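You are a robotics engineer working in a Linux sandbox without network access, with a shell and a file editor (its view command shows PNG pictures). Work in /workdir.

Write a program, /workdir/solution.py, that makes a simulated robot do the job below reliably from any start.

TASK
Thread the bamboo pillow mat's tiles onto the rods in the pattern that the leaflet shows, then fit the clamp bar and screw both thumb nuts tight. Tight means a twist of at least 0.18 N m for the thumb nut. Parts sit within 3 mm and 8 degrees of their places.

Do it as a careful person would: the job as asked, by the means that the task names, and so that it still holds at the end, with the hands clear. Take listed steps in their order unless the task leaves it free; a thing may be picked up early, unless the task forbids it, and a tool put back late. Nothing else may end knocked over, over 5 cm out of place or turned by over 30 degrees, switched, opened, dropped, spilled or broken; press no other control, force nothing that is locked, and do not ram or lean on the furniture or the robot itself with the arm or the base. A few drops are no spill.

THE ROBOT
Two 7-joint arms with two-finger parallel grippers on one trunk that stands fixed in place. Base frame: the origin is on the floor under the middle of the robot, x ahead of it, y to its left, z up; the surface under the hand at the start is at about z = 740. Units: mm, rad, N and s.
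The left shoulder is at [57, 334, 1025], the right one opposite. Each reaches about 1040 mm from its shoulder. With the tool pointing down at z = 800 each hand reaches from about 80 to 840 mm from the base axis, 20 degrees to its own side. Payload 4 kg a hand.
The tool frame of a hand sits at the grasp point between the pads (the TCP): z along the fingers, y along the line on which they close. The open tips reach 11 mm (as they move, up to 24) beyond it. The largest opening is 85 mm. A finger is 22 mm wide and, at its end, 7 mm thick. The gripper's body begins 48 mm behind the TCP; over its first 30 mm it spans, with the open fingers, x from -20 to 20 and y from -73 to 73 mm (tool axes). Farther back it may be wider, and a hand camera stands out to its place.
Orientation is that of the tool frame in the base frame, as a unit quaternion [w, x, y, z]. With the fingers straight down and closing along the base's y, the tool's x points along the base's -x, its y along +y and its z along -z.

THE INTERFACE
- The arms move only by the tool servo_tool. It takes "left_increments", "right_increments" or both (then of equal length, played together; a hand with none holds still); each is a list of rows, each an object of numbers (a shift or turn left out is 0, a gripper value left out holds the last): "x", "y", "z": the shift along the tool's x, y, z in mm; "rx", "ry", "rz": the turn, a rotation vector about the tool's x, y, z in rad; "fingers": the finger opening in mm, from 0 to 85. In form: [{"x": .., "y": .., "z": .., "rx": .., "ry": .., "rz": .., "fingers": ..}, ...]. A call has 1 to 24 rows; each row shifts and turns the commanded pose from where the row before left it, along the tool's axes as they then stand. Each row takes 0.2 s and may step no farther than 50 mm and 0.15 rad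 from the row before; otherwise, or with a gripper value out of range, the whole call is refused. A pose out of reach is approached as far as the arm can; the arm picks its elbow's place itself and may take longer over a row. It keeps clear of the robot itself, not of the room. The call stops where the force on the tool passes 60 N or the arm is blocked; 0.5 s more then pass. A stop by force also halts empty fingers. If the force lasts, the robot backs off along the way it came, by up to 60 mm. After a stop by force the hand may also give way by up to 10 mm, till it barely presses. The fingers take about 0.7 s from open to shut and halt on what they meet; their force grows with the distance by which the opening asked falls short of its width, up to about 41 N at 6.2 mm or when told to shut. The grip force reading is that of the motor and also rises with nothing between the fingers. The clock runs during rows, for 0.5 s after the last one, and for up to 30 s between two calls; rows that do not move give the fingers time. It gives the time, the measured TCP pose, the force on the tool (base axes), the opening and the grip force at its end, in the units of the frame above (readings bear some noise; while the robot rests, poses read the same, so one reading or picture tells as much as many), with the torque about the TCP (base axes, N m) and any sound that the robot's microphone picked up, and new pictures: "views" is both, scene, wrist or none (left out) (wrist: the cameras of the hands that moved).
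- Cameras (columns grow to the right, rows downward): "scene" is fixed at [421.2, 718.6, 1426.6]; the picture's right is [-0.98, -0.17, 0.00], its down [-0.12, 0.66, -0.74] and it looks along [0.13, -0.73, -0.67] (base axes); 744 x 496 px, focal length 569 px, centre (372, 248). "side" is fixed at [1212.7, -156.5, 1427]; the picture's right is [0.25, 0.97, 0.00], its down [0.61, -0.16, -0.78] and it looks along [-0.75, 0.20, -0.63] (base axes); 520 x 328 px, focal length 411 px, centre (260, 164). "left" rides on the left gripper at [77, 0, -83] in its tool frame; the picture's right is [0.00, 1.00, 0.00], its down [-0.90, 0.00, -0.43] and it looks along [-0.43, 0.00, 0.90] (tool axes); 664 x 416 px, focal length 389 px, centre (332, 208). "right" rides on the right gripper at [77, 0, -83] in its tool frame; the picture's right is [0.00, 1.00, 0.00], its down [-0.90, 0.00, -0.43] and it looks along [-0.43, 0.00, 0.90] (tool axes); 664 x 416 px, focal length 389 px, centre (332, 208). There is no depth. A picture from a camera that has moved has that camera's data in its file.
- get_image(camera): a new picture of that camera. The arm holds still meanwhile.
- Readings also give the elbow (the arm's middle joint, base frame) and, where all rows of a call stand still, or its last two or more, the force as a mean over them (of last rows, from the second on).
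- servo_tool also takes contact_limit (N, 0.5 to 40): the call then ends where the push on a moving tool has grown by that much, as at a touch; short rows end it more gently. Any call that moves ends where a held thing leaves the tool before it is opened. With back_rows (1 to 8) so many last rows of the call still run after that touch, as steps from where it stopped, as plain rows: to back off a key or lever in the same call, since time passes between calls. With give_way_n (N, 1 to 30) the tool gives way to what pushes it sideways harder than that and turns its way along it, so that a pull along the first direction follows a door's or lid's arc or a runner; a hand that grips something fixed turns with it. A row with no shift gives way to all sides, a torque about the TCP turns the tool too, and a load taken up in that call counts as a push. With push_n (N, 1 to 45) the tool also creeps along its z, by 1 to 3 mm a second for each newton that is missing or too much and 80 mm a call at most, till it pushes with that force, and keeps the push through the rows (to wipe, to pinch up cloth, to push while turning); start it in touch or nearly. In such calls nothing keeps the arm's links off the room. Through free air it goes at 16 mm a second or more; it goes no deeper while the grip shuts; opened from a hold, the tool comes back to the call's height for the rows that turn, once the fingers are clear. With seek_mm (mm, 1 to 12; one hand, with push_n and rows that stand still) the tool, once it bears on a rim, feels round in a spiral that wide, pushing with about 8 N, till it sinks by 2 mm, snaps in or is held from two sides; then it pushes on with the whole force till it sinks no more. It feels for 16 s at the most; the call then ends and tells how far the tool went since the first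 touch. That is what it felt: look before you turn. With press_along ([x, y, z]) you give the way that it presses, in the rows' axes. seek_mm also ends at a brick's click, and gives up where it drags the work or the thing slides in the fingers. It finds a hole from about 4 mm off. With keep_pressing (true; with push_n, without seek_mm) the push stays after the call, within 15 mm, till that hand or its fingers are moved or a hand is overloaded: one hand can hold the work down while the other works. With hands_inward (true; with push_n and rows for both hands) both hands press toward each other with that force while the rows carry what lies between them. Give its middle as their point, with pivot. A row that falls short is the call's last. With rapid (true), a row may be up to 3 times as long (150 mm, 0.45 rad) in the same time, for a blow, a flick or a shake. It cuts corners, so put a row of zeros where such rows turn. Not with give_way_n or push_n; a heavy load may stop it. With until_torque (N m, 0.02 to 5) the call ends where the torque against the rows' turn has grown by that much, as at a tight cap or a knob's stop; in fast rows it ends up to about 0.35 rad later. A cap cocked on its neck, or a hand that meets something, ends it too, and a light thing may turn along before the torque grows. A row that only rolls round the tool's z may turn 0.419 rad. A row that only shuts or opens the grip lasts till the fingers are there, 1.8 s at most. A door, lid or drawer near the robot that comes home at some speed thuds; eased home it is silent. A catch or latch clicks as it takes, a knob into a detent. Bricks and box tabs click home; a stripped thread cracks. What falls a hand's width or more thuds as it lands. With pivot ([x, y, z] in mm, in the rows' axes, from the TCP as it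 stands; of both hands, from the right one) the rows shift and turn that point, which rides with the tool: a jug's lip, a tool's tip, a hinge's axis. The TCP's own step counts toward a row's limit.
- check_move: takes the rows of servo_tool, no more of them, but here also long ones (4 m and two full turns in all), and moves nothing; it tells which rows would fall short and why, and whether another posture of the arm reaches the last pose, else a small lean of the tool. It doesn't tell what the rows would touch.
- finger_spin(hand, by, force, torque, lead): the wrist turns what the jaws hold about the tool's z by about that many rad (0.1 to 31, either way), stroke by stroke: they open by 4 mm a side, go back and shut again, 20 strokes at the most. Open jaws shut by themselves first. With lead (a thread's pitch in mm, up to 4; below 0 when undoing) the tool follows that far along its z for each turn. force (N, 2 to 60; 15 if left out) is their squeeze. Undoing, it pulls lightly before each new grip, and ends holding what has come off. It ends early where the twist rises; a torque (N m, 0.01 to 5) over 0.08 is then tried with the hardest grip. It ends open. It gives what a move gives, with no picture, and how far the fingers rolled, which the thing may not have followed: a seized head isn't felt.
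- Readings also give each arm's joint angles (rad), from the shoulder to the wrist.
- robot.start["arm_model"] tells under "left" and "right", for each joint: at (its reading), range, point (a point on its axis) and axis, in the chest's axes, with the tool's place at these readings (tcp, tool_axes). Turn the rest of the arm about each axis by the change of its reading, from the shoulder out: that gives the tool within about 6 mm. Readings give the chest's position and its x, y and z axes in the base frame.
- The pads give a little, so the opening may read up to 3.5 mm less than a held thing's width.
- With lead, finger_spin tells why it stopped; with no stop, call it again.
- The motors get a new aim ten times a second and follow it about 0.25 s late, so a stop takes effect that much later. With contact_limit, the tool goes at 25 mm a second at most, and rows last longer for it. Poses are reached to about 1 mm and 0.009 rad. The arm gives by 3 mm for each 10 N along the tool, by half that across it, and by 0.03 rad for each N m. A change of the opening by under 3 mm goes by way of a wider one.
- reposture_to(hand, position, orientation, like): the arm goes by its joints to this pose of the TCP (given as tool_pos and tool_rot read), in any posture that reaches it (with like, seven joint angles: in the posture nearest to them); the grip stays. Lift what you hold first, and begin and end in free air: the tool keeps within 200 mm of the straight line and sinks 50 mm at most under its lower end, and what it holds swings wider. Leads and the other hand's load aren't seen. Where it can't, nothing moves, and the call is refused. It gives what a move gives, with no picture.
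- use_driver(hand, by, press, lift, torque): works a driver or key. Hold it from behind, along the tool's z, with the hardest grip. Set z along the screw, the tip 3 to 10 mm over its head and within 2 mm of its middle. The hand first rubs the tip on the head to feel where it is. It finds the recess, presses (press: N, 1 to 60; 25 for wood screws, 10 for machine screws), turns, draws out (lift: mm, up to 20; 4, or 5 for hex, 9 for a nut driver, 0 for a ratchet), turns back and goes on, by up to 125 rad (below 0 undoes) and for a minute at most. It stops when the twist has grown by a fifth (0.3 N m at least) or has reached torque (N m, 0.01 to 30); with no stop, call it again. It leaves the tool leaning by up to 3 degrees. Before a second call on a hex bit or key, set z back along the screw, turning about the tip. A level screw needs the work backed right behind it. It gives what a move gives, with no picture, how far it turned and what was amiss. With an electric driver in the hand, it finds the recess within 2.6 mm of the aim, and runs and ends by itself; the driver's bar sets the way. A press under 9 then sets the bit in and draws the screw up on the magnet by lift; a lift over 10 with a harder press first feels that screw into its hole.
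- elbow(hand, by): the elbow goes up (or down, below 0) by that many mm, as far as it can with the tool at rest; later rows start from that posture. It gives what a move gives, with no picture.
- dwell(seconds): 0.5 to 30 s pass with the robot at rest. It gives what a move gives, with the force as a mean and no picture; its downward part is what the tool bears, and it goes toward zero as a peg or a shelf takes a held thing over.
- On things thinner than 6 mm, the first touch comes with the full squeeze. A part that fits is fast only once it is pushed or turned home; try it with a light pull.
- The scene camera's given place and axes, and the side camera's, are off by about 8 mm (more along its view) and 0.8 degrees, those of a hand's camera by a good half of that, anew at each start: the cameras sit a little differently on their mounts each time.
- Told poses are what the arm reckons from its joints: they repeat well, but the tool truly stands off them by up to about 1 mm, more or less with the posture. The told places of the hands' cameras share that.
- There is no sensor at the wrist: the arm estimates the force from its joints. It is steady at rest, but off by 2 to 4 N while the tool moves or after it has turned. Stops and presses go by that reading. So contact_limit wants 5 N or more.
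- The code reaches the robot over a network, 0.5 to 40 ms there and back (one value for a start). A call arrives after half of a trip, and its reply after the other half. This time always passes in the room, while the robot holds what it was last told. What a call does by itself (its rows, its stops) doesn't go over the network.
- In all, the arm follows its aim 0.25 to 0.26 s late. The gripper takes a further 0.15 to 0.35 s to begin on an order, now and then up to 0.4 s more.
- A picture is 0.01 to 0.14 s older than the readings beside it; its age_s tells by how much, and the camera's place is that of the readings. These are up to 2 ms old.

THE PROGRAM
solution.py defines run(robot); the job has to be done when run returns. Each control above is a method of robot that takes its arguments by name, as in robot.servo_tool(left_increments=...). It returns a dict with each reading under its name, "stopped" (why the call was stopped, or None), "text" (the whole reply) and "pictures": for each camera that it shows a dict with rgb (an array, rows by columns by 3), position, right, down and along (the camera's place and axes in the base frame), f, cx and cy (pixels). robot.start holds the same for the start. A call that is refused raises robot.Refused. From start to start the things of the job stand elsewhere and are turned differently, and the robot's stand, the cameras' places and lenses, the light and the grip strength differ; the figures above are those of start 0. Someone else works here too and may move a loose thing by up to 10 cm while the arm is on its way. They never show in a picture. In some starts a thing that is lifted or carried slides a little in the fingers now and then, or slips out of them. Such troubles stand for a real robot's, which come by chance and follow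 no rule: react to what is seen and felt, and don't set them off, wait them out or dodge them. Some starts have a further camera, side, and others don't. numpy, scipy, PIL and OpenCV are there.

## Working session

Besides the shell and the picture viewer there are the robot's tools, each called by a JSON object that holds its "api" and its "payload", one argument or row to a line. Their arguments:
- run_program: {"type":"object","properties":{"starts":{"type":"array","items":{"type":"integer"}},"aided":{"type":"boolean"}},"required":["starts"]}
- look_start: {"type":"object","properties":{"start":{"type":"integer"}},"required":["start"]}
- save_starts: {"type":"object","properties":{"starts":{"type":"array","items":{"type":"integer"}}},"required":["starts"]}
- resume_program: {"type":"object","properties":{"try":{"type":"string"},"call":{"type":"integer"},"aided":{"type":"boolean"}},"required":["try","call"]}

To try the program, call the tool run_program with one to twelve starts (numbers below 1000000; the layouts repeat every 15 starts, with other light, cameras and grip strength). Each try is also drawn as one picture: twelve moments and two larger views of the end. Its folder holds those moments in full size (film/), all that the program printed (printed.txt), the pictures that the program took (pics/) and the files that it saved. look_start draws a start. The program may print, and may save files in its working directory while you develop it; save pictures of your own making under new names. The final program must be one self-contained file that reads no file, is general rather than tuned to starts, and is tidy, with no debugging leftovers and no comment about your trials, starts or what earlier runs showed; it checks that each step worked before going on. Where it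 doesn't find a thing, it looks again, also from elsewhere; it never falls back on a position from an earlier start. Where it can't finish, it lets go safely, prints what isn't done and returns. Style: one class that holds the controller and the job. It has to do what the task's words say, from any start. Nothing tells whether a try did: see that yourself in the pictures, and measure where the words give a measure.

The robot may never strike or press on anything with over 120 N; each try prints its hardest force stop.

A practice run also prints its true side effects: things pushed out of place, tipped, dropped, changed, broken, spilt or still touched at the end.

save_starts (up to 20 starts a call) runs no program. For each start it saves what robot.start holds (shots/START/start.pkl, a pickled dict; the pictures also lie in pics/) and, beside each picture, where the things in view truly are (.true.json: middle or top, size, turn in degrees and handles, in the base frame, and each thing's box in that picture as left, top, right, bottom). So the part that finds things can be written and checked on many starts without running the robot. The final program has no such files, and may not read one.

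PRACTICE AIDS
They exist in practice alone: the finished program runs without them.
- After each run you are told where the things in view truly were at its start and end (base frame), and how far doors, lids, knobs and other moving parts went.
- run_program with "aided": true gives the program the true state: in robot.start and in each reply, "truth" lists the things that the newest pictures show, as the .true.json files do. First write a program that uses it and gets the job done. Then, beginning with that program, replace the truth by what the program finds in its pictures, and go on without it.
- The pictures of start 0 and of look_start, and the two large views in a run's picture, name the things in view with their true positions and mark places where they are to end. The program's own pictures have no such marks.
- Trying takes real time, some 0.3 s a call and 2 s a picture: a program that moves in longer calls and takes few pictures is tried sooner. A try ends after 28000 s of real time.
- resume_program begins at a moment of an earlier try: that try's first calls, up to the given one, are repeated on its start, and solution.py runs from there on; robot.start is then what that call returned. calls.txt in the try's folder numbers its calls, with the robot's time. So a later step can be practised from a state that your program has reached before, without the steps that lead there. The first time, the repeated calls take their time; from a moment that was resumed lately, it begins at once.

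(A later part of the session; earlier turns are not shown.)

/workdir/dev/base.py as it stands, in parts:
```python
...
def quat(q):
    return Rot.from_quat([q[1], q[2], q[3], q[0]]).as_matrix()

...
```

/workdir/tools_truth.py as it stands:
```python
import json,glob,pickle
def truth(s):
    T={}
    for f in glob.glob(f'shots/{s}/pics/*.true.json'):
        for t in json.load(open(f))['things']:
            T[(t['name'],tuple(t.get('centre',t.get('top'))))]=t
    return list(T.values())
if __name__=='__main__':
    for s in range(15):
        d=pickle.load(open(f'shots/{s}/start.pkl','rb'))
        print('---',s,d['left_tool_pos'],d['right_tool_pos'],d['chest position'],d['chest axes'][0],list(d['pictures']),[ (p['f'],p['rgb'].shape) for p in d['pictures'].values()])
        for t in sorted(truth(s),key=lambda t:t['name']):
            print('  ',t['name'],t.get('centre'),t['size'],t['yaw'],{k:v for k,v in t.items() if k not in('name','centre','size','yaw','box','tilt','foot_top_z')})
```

View /workdir/v/d0.png

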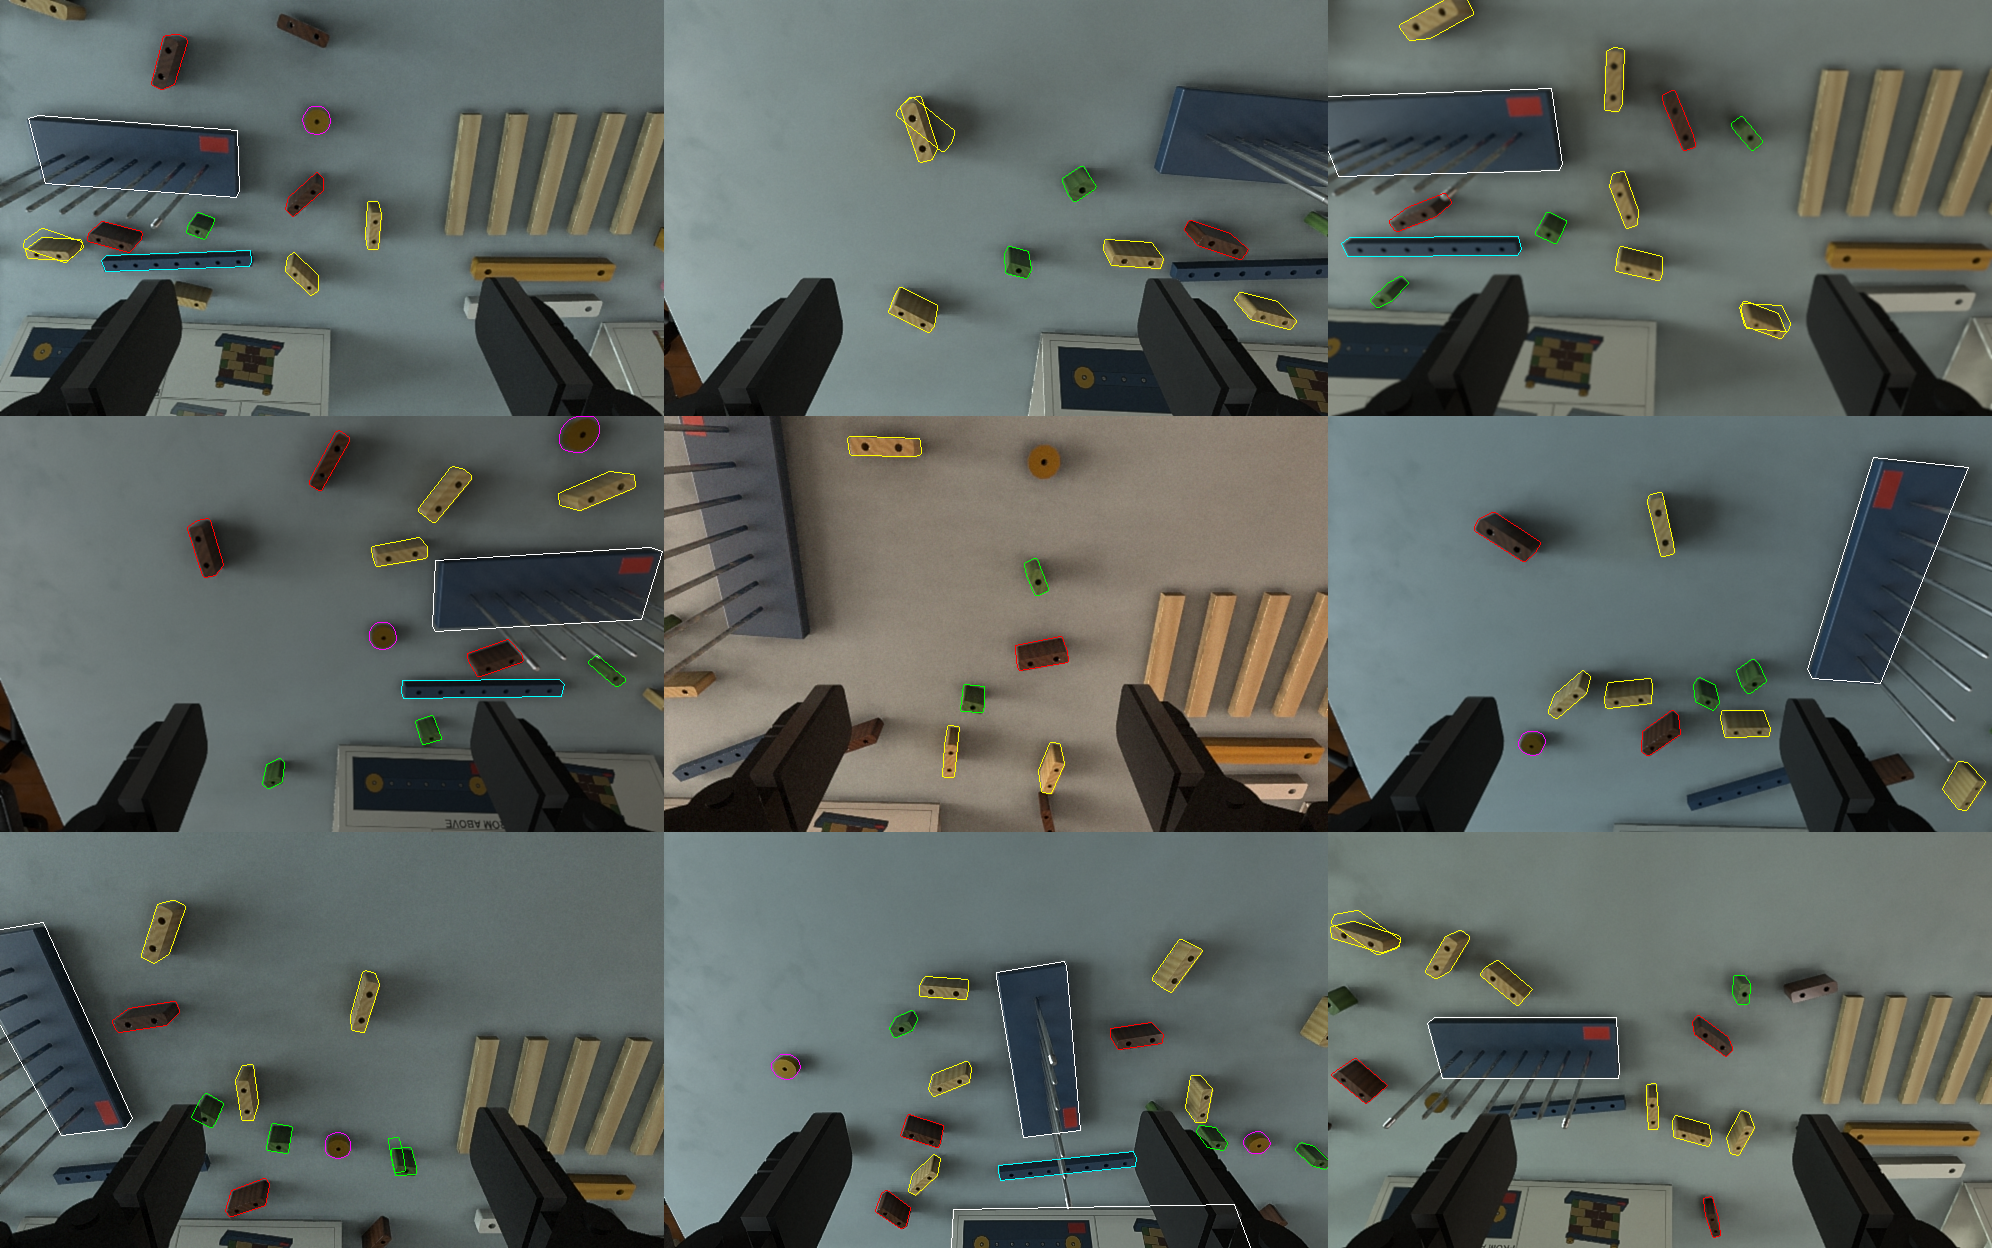

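View /workdir/start0/pics/000_scene.png

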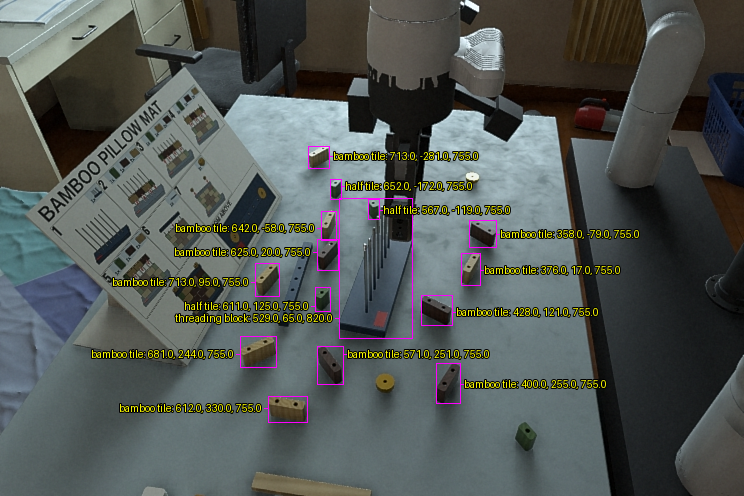

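```bash
cd /workdir; cat > dev/t12.py <<'E'
import pickle,numpy as np,sys
sys.path.insert(0,'.')
from dev.base import quat
from tools_truth import truth
np.set_printoptions(suppress=True,precision=2,linewidth=160)
d=pickle.load(open('shots/4/start.pkl','rb'))
print([k for k in d])
am=d['arm_model']
for h in ('left','right'):
    print(h, am[h].keys() if isinstance(am[h],dict) else type(am[h]))
    for j in am[h]['joints']: print('  ',j)
    print(am[h]['tcp'],am[h]['tool_axes'])
for s in range(15):
    d=pickle.load(open(f'shots/{s}/start.pkl','rb'))
    T=truth(s);S=np.array([[60,330],[60,-330]])
    far=sorted([(round(np.linalg.norm(np.array(t['centre'][:2])-S,axis=1).min()),t['centre'][:2]) for t in T if 'tile' in t['name']])[-3:]
    print(s,d['chest position'],np.round(d['chest axes'][0],3),d['left_joint angles'][6],d['right_joint angles'][6],d['left_tool_pos'],d['right_tool_pos'],far)
E
python3 dev/t12.py; cat runs/005_start4/calls.txt | tail -5; ls -la --time-style=full-iso runs/005_start4 runs/005_start4/pics | head -20
```

```text
['stopped', 'text', 't', 'left_tool_pos', 'left_tool_rot', 'left_contact_force', 'left_wrist_torque', 'left_width', 'left_grip_force', 'left_joint angles', 'left_elbow', 'right_tool_pos', 'right_tool_rot', 'right_contact_force', 'right_wrist_torque', 'right_width', 'right_grip_force', 'right_joint angles', 'right_elbow', 'chest position', 'chest axes', 'pictures', 'arm_model']
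left dict_keys(['at', 'range', 'point', 'axis', 'slides', 'tcp', 'tool_axes'])
112 105.6 s servo_tool
113 106.9 s servo_tool
114 109.7 s servo_tool
115 110.7 s servo_tool
116 112.0 s servo_tool
runs/005_start4:
total 42560
drwxr-xr-x 4 agent agent     4096 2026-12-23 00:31:14.298489840 +0000 .
drwxr-xr-x 6 agent agent     4096 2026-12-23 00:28:32.130482088 +0000 ..
-rw-r--r-- 1 agent agent     2389 1970-01-01 00:00:00.000000000 +0000 calls.txt
drwxr-xr-x 2 agent agent     4096 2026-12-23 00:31:14.230489837 +0000 film
-rw-r--r-- 1 agent agent  1431539 1970-01-01 00:00:00.000000000 +0000 film.png
-rw-r--r-- 1 agent agent 42106994 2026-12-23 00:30:56.070488969 +0000 log.pkl
drwxr-xr-x 2 agent agent     4096 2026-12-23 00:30:39.067742409 +0000 pics
-rw-r--r-- 1 agent agent     5693 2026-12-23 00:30:56.038488967 +0000 printed.txt
-rw-r--r-- 1 agent agent     4986 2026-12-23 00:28:32.135042315 +0000 solution.py

runs/005_start4/pics:
total 17452
drwxr-xr-x 2 agent agent   4096 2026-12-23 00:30:39.067742409 +0000 .
drwxr-xr-x 4 agent agent   4096 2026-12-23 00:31:14.298489840 +0000 ..
-rw-r--r-- 1 agent agent    193 1970-01-01 00:00:00.000000000 +0000 000_left.json
-rw-r--r-- 1 agent agent 329076 1970-01-01 00:00:00.000000000 +0000 000_left.png
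-rw-r--r-- 1 agent agent    196 1970-01-01 00:00:00.000000000 +0000 000_right.json
-rw-r--r-- 1 agent agent 379171 1970-01-01 00:00:00.000000000 +0000 000_right.pngTraceback (most recent call last):
  File "/workdir/dev/t12.py", line 11, in <module>
    for j in am[h]['joints']: print('  ',j)
             ~~~~~^^^^^^^^^^
KeyError: 'joints'
```

```bash
cd /workdir; cat > dev/t13.py <<'E'
import pickle,numpy as np,cv2
L=pickle.load(open('runs/005_start4/log.pkl','rb'))
print([(i,e['tag']) for i,e in enumerate(L) if i>23])
pick=[i for i,e in enumerate(L) if e['tag'] in('hover','over')]
ims=[cv2.resize(L[i]['pic']['rgb'][20:400,202:462],None,fx=1.25,fy=1.25,interpolation=cv2.INTER_CUBIC) for i in pick]
im=np.hstack(ims);im=(255*(im/255.)**0.75).astype(np.uint8)
cv2.imwrite('v/a.png',im[...,::-1])
E
python3 dev/t13.py
```

```text
[(24, 'hover'), (25, 'open'), (26, 'shut'), (27, 'lifted'), (28, 'over'), (29, 'in'), (30, 'low'), (31, 'low'), (32, 'rel'), (33, 'up'), (34, 'hover'), (35, 'open'), (36, 'shut'), (37, 'lifted'), (38, 'over'), (39, 'in'), (40, 'low'), (41, 'low'), (42, 'rel'), (43, 'up'), (44, 'hover'), (45, 'open'), (46, 'shut'), (47, 'lifted'), (48, 'over'), (49, 'in')]
```

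View /workdir/v/a.png

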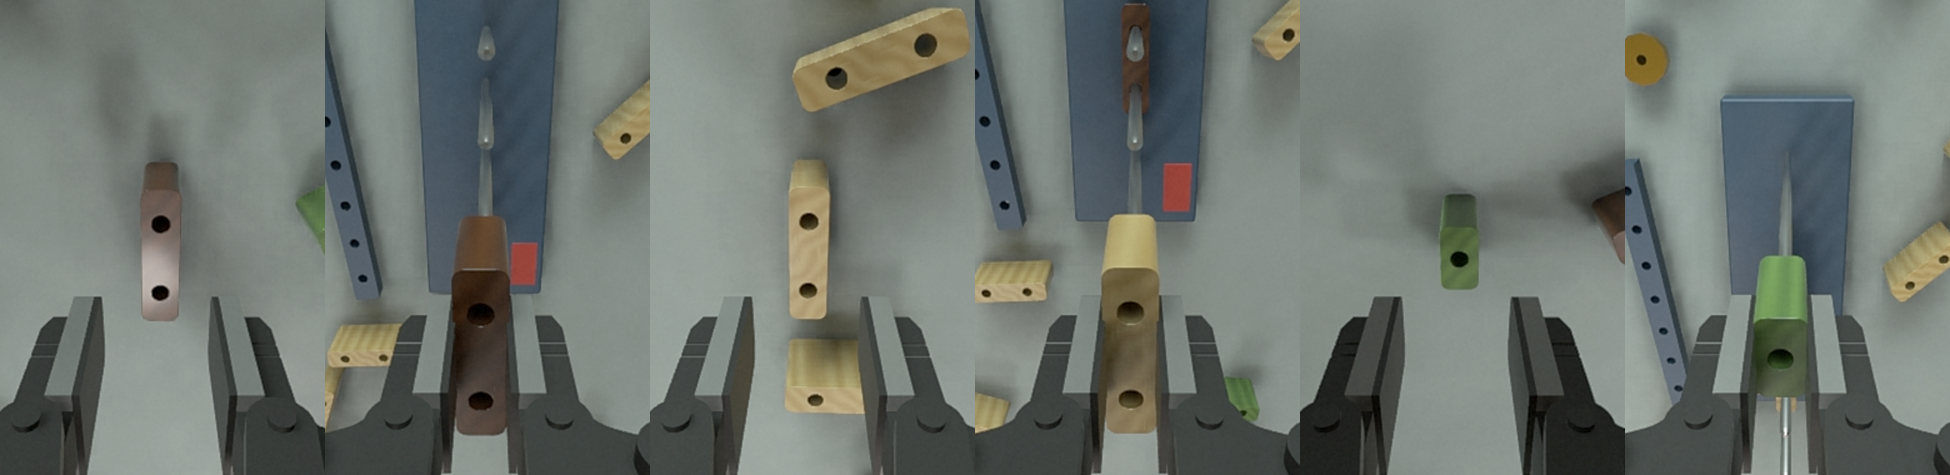

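```bash
cd /workdir; cat > dev/t12.py <<'E'
import pickle,numpy as np,sys
sys.path.insert(0,'.')
from dev.base import quat
from tools_truth import truth
np.set_printoptions(suppress=True,precision=2,linewidth=160)
d=pickle.load(open('shots/4/start.pkl','rb'))
am=d['arm_model']
for h in ('left','right'):
    for k,v in am[h].items(): print(h,k,np.round(np.array(v,float),2).tolist())
for s in range(15):
    d=pickle.load(open(f'shots/{s}/start.pkl','rb'))
    T=truth(s);S=np.array([[60,330],[60,-330]])
    far=sorted([(round(np.linalg.norm(np.array(t['centre'][:2])-S,axis=1).min()),t['centre'][:2]) for t in T if 'tile' in t['name']])[-3:]
    print(s,d['chest position'],np.round(d['chest axes'][0],3),d['left_joint angles'][6],d['right_joint angles'][6],far)
u=lambda v:v/np.linalg.norm(v)
for r in ('003','005'):
  L=pickle.load(open(f'runs/{r}_start4/log.pkl','rb'))
  for i,e in enumerate(L):
    if r=='005' and e['tag'] not in('cal','open'):continue
    h=e['hand'];s=e['read'];p=np.array(s[h+'_tool_pos']);R=quat(s[h+'_tool_rot']);W=p-309.4*R[:,2];S=np.array([60,330*(1 if h=='left' else -1),1025.])
    E=np.array(s[h+'_elbow']);a=u(W-S);side=u(np.cross([0,0,1],a));up=np.cross(a,side)
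    sw=np.arctan2((E-S)@side,(E-S)@up);f=u(W-E);a6=u(np.cross(f,R[:,2]));ang=np.arctan2(np.cross(a6,R[:,1])@R[:,2],a6@R[:,1])
    q=s[h+'_joint angles']
    print(r,i,h[0],p.round(),'d',round(np.linalg.norm(W-S)),'az',round(np.degrees(np.arctan2(a[1],a[0]))),'sw',round(sw,2),'q6',round(np.arccos(f@R[:,2]),2),q[5],'q7',round((ang+2*np.pi)%(2*np.pi)-np.pi,2),q[6])
E
python3 dev/t12.py
```

```text
left at [-0.51, 0.33, -1.17, 1.53, 0.3, 1.49, 2.48]
left range [[-3.05, 3.05], [-2.2, 2.2], [-3.05, 3.05], [0.03, 2.53], [-3.05, 3.05], [-2.04, 2.04], [-3.05, 3.05]]
left point [[60.0, 330.0, -128.4], [57.4, 334.7, 0.0], [113.3, 373.6, 199.1], [168.8, 402.1, 400.2], [328.9, 269.4, 384.6], [412.0, 204.3, 375.7], [411.6, 204.6, 208.2]]
left axis [[0.0, 0.0, -1.0], [-0.49, 0.87, 0.0], [0.28, 0.16, 0.95], [0.57, 0.77, -0.3], [0.79, -0.61, -0.08], [0.62, 0.79, 0.0], [-0.0, 0.0, -1.0]]
left slides [0.0, 0.0, 0.0, 0.0, 0.0, 0.0, 0.0]
left tcp [411.5, 205.1, 66.2]
left tool_axes [[-1.0, 0.0, 0.0], [0.0, 1.0, 0.0], [-0.0, 0.0, -1.0]]
right at [-0.21, 0.56, -0.86, 1.44, 0.43, 1.33, 2.47]
right range [[-3.05, 3.05], [-2.2, 2.2], [-3.05, 3.05], [0.03, 2.53], [-3.05, 3.05], [-2.04, 2.04], [-3.05, 3.05]]
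right point [[60.0, -330.0, -128.4], [58.9, -335.3, 0.0], [167.8, -364.4, 177.7], [275.0, -382.5, 358.0], [430.1, -251.1, 311.6], [510.5, -186.8, 286.7], [510.2, -186.5, 119.2]]
right axis [[0.0, 0.0, 1.0], [0.2, 0.98, 0.0], [-0.52, 0.11, -0.84], [-0.49, 0.77, 0.4], [-0.76, -0.61, 0.24], [-0.62, 0.78, 0.0], [0.0, -0.0, 1.0]]
right slides [0.0, 0.0, 0.0, 0.0, 0.0, 0.0, 0.0]
right tcp [510.1, -186.3, -22.8]
right tool_axes [[-1.0, 0.0, 0.0], [0.0, 1.0, 0.0], [-0.0, 0.0, -1.0]]
0 [-0.1, -0.1, 1025.0] [1. 0. 0.] 2.627 2.484 [(644, [625.0, 20.0]), (655, [713.0, -281.0]), (694, [713.0, 95.0])]
1 [-0.1, 0.0, 1024.7] [ 1. -0.  0.] 2.553 2.445 [(690, [724.0, -141.0]), (708, [767.0, 296.0]), (734, [794.0, -338.0])]
2 [0.0, 0.0, 1024.9] [ 1. -0.  0.] 2.478 2.353 [(751, [776.0, 104.0]), (766, [751.0, 0.0]), (827, [880.0, 221.0])]
3 [0.1, 0.0, 1024.8] [ 1. -0.  0.] 2.704 2.475 [(767, [798.0, 120.0]), (778, [835.0, -266.0]), (807, [866.0, 281.0])]
4 [-0.0, 0.0, 1024.8] [1. 0. 0.] 2.48 2.468 [(614, [669.0, 251.0]), (614, [674.0, 316.0]), (774, [833.0, 288.0])]
5 [0.1, 0.1, 1024.8] [ 1. -0.  0.] 2.655 2.436 [(690, [750.0, 306.0]), (713, [717.0, 54.0]), (726, [717.0, -22.0])]
6 [-0.1, 0.2, 1024.9] [ 1. -0.  0.] 2.48 2.44 [(724, [706.0, -2.0]), (773, [832.0, 297.0]), (778, [795.0, -74.0])]
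7 [-0.2, 0.0, 1024.7] [1. 0. 0.] -2.609 2.428 [(702, [750.0, -202.0]), (710, [729.0, -91.0]), (771, [772.0, 33.0])]
8 [0.1, -0.0, 1024.8] [1. 0. 0.] 2.532 2.429 [(644, [671.0, 128.0]), (712, [694.0, -7.0]), (723, [779.0, -253.0])]
9 [0.0, -0.0, 1024.7] [ 1. -0.  0.] 2.648 2.513 [(784, [796.0, 60.0]), (815, [832.0, -70.0]), (871, [930.0, 287.0])]
10 [0.1, 0.1, 1025.0] [1. 0. 0.] 2.806 2.545 [(649, [692.0, -183.0]), (697, [753.0, 255.0]), (705, [765.0, -340.0])]
11 [-0.1, 0.1, 1024.6] [ 1. -0.  0.] 2.543 -2.354 [(695, [704.0, -68.0]), (748, [779.0, -125.0]), (752, [801.0, -201.0])]
12 [0.1, 0.0, 1024.6] [ 1. -0.  0.] 2.648 2.484 [(727, [751.0, -103.0]), (837, [876.0, -144.0]), (860, [876.0, 60.0])]
13 [0.2, -0.0, 1024.8] [1. 0. 0.] 2.485 -2.491 [(665, [698.0, -142.0]), (673, [671.0, 48.0]), (712, [759.0, 194.0])]
14 [0.0, 0.1, 1024.9] [ 1. -0.  0.] 2.365 2.339 [(746, [783.0, 145.0]), (804, [817.0, -58.0]), (813, [872.0, -363.0])]
003 0 l [ 550.   46. 1052.] d 659 az -30 sw 0.73 q6 1.68 1.67 q7 2.26 2.283
003 1 l [549.  44. 940.] d 609 az -30 sw 0.69 q6 1.39 1.377 q7 2.17 2.192
003 2 l [550. 110. 940.] d 583 az -24 sw 0.7 q6 1.35 1.337 q7 2.25 2.264
003 3 l [500. 110. 940.] d 540 az -27 sw 0.65 q6 1.26 1.251 q7 2.16 2.178
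003 4 l [520. 110. 929.] d 421 az -35 sw 0.35 q6 0.73 0.712 q7 1.64 1.649
003 5 l [480.  79. 851.] d 307 az -54 sw 0.38 q6 1.15 1.136 q7 0.37 0.356
003 6 l [549.  45. 950.] d 613 az -30 sw -0.62 q6 1.39 -1.396 q7 -1.72 1.443
003 7 l [550.  -1. 929.] d 628 az -34 sw -0.64 q6 1.39 -1.401 q7 -1.79 1.365
003 8 l [549.   0. 930.] d 628 az -34 sw -0.64 q6 1.39 -1.401 q7 -1.79 1.367
003 9 l [551.  -0. 929.] d 631 az -34 sw -0.64 q6 1.4 -1.414 q7 -1.8 1.36
003 10 l [560. 269. 820.] d 514 az -7 sw -0.82 q6 1.13 -1.141 q7 -2.54 0.616
003 11 l [660. 201. 820.] d 622 az -12 sw -0.89 q6 1.32 -1.332 q7 -2.85 0.309
003 12 r [ 600. -110.  998.] d 649 az 22 sw -0.69 q6 1.57 1.555 q7 -2.4 2.416
003 13 r [ 600. -120.  820.] d 588 az 21 sw -0.67 q6 1.15 1.138 q7 -2.28 2.3
003 14 r [ 700.  -50. 1001.] d 515 az 35 sw -0.2 q6 0.65 0.627 q7 -1.43 1.433
005 10 l [ 550.   45. 1031.] d 649 az -30 sw 0.7 q6 1.61 1.604 q7 2.25 2.272
005 11 l [520.  45. 950.] d 526 az -37 sw 0.57 q6 1.11 1.094 q7 1.92 1.932
005 12 l [600.  45. 960.] d 720 az -25 sw 0.87 q6 1.96 1.944 q7 2.48 2.499
005 13 l [550.  45. 960.] d 617 az -30 sw 0.53 q6 1.38 1.37 q7 1.5 1.517
005 14 l [ 550.   60. 1001.] d 627 az -29 sw 0.39 q6 1.43 1.424 q7 0.83 0.852
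005 15 l [551.  60. 961.] d 610 az -29 sw 0.38 q6 1.33 1.318 q7 0.82 0.836
005 16 l [550.  -0. 961.] d 640 az -34 sw 0.4 q6 1.4 1.396 q7 0.75 0.77
005 17 l [550. 111. 960.] d 590 az -24 sw 0.36 q6 1.28 1.278 q7 0.89 0.915
005 18 l [550.  46. 960.] d 618 az -30 sw 0.24 q6 1.32 1.319 q7 0.1 0.124
005 19 l [550.  45. 960.] d 617 az -30 sw 0.13 q6 1.31 1.307 q7 -0.61 -0.588
005 20 l [550.  45. 960.] d 618 az -30 sw 0.0 q6 1.31 1.307 q7 -1.31 -1.292
005 21 l [550.  46. 980.] d 625 az -30 sw -0.11 q6 1.35 1.358 q7 -1.94 -1.918
005 22 l [550.  46. 980.] d 626 az -30 sw 0.2 q6 1.37 1.368 q7 -0.12 -0.103
005 23 l [550.  45. 980.] d 625 az -30 sw 0.5 q6 1.42 1.41 q7 1.39 1.41
005 25 l [529. 269. 780.] d 477 az -7 sw 0.4 q6 0.75 0.744 q7 1.58 1.606
005 35 l [669. 251. 780.] d 617 az -7 sw 0.43 q6 1.06 1.052 q7 1.45 1.475
005 45 l [472. 298. 779.] d 418 az -4 sw 0.53 q6 0.74 0.724 q7 2.44 2.464
```

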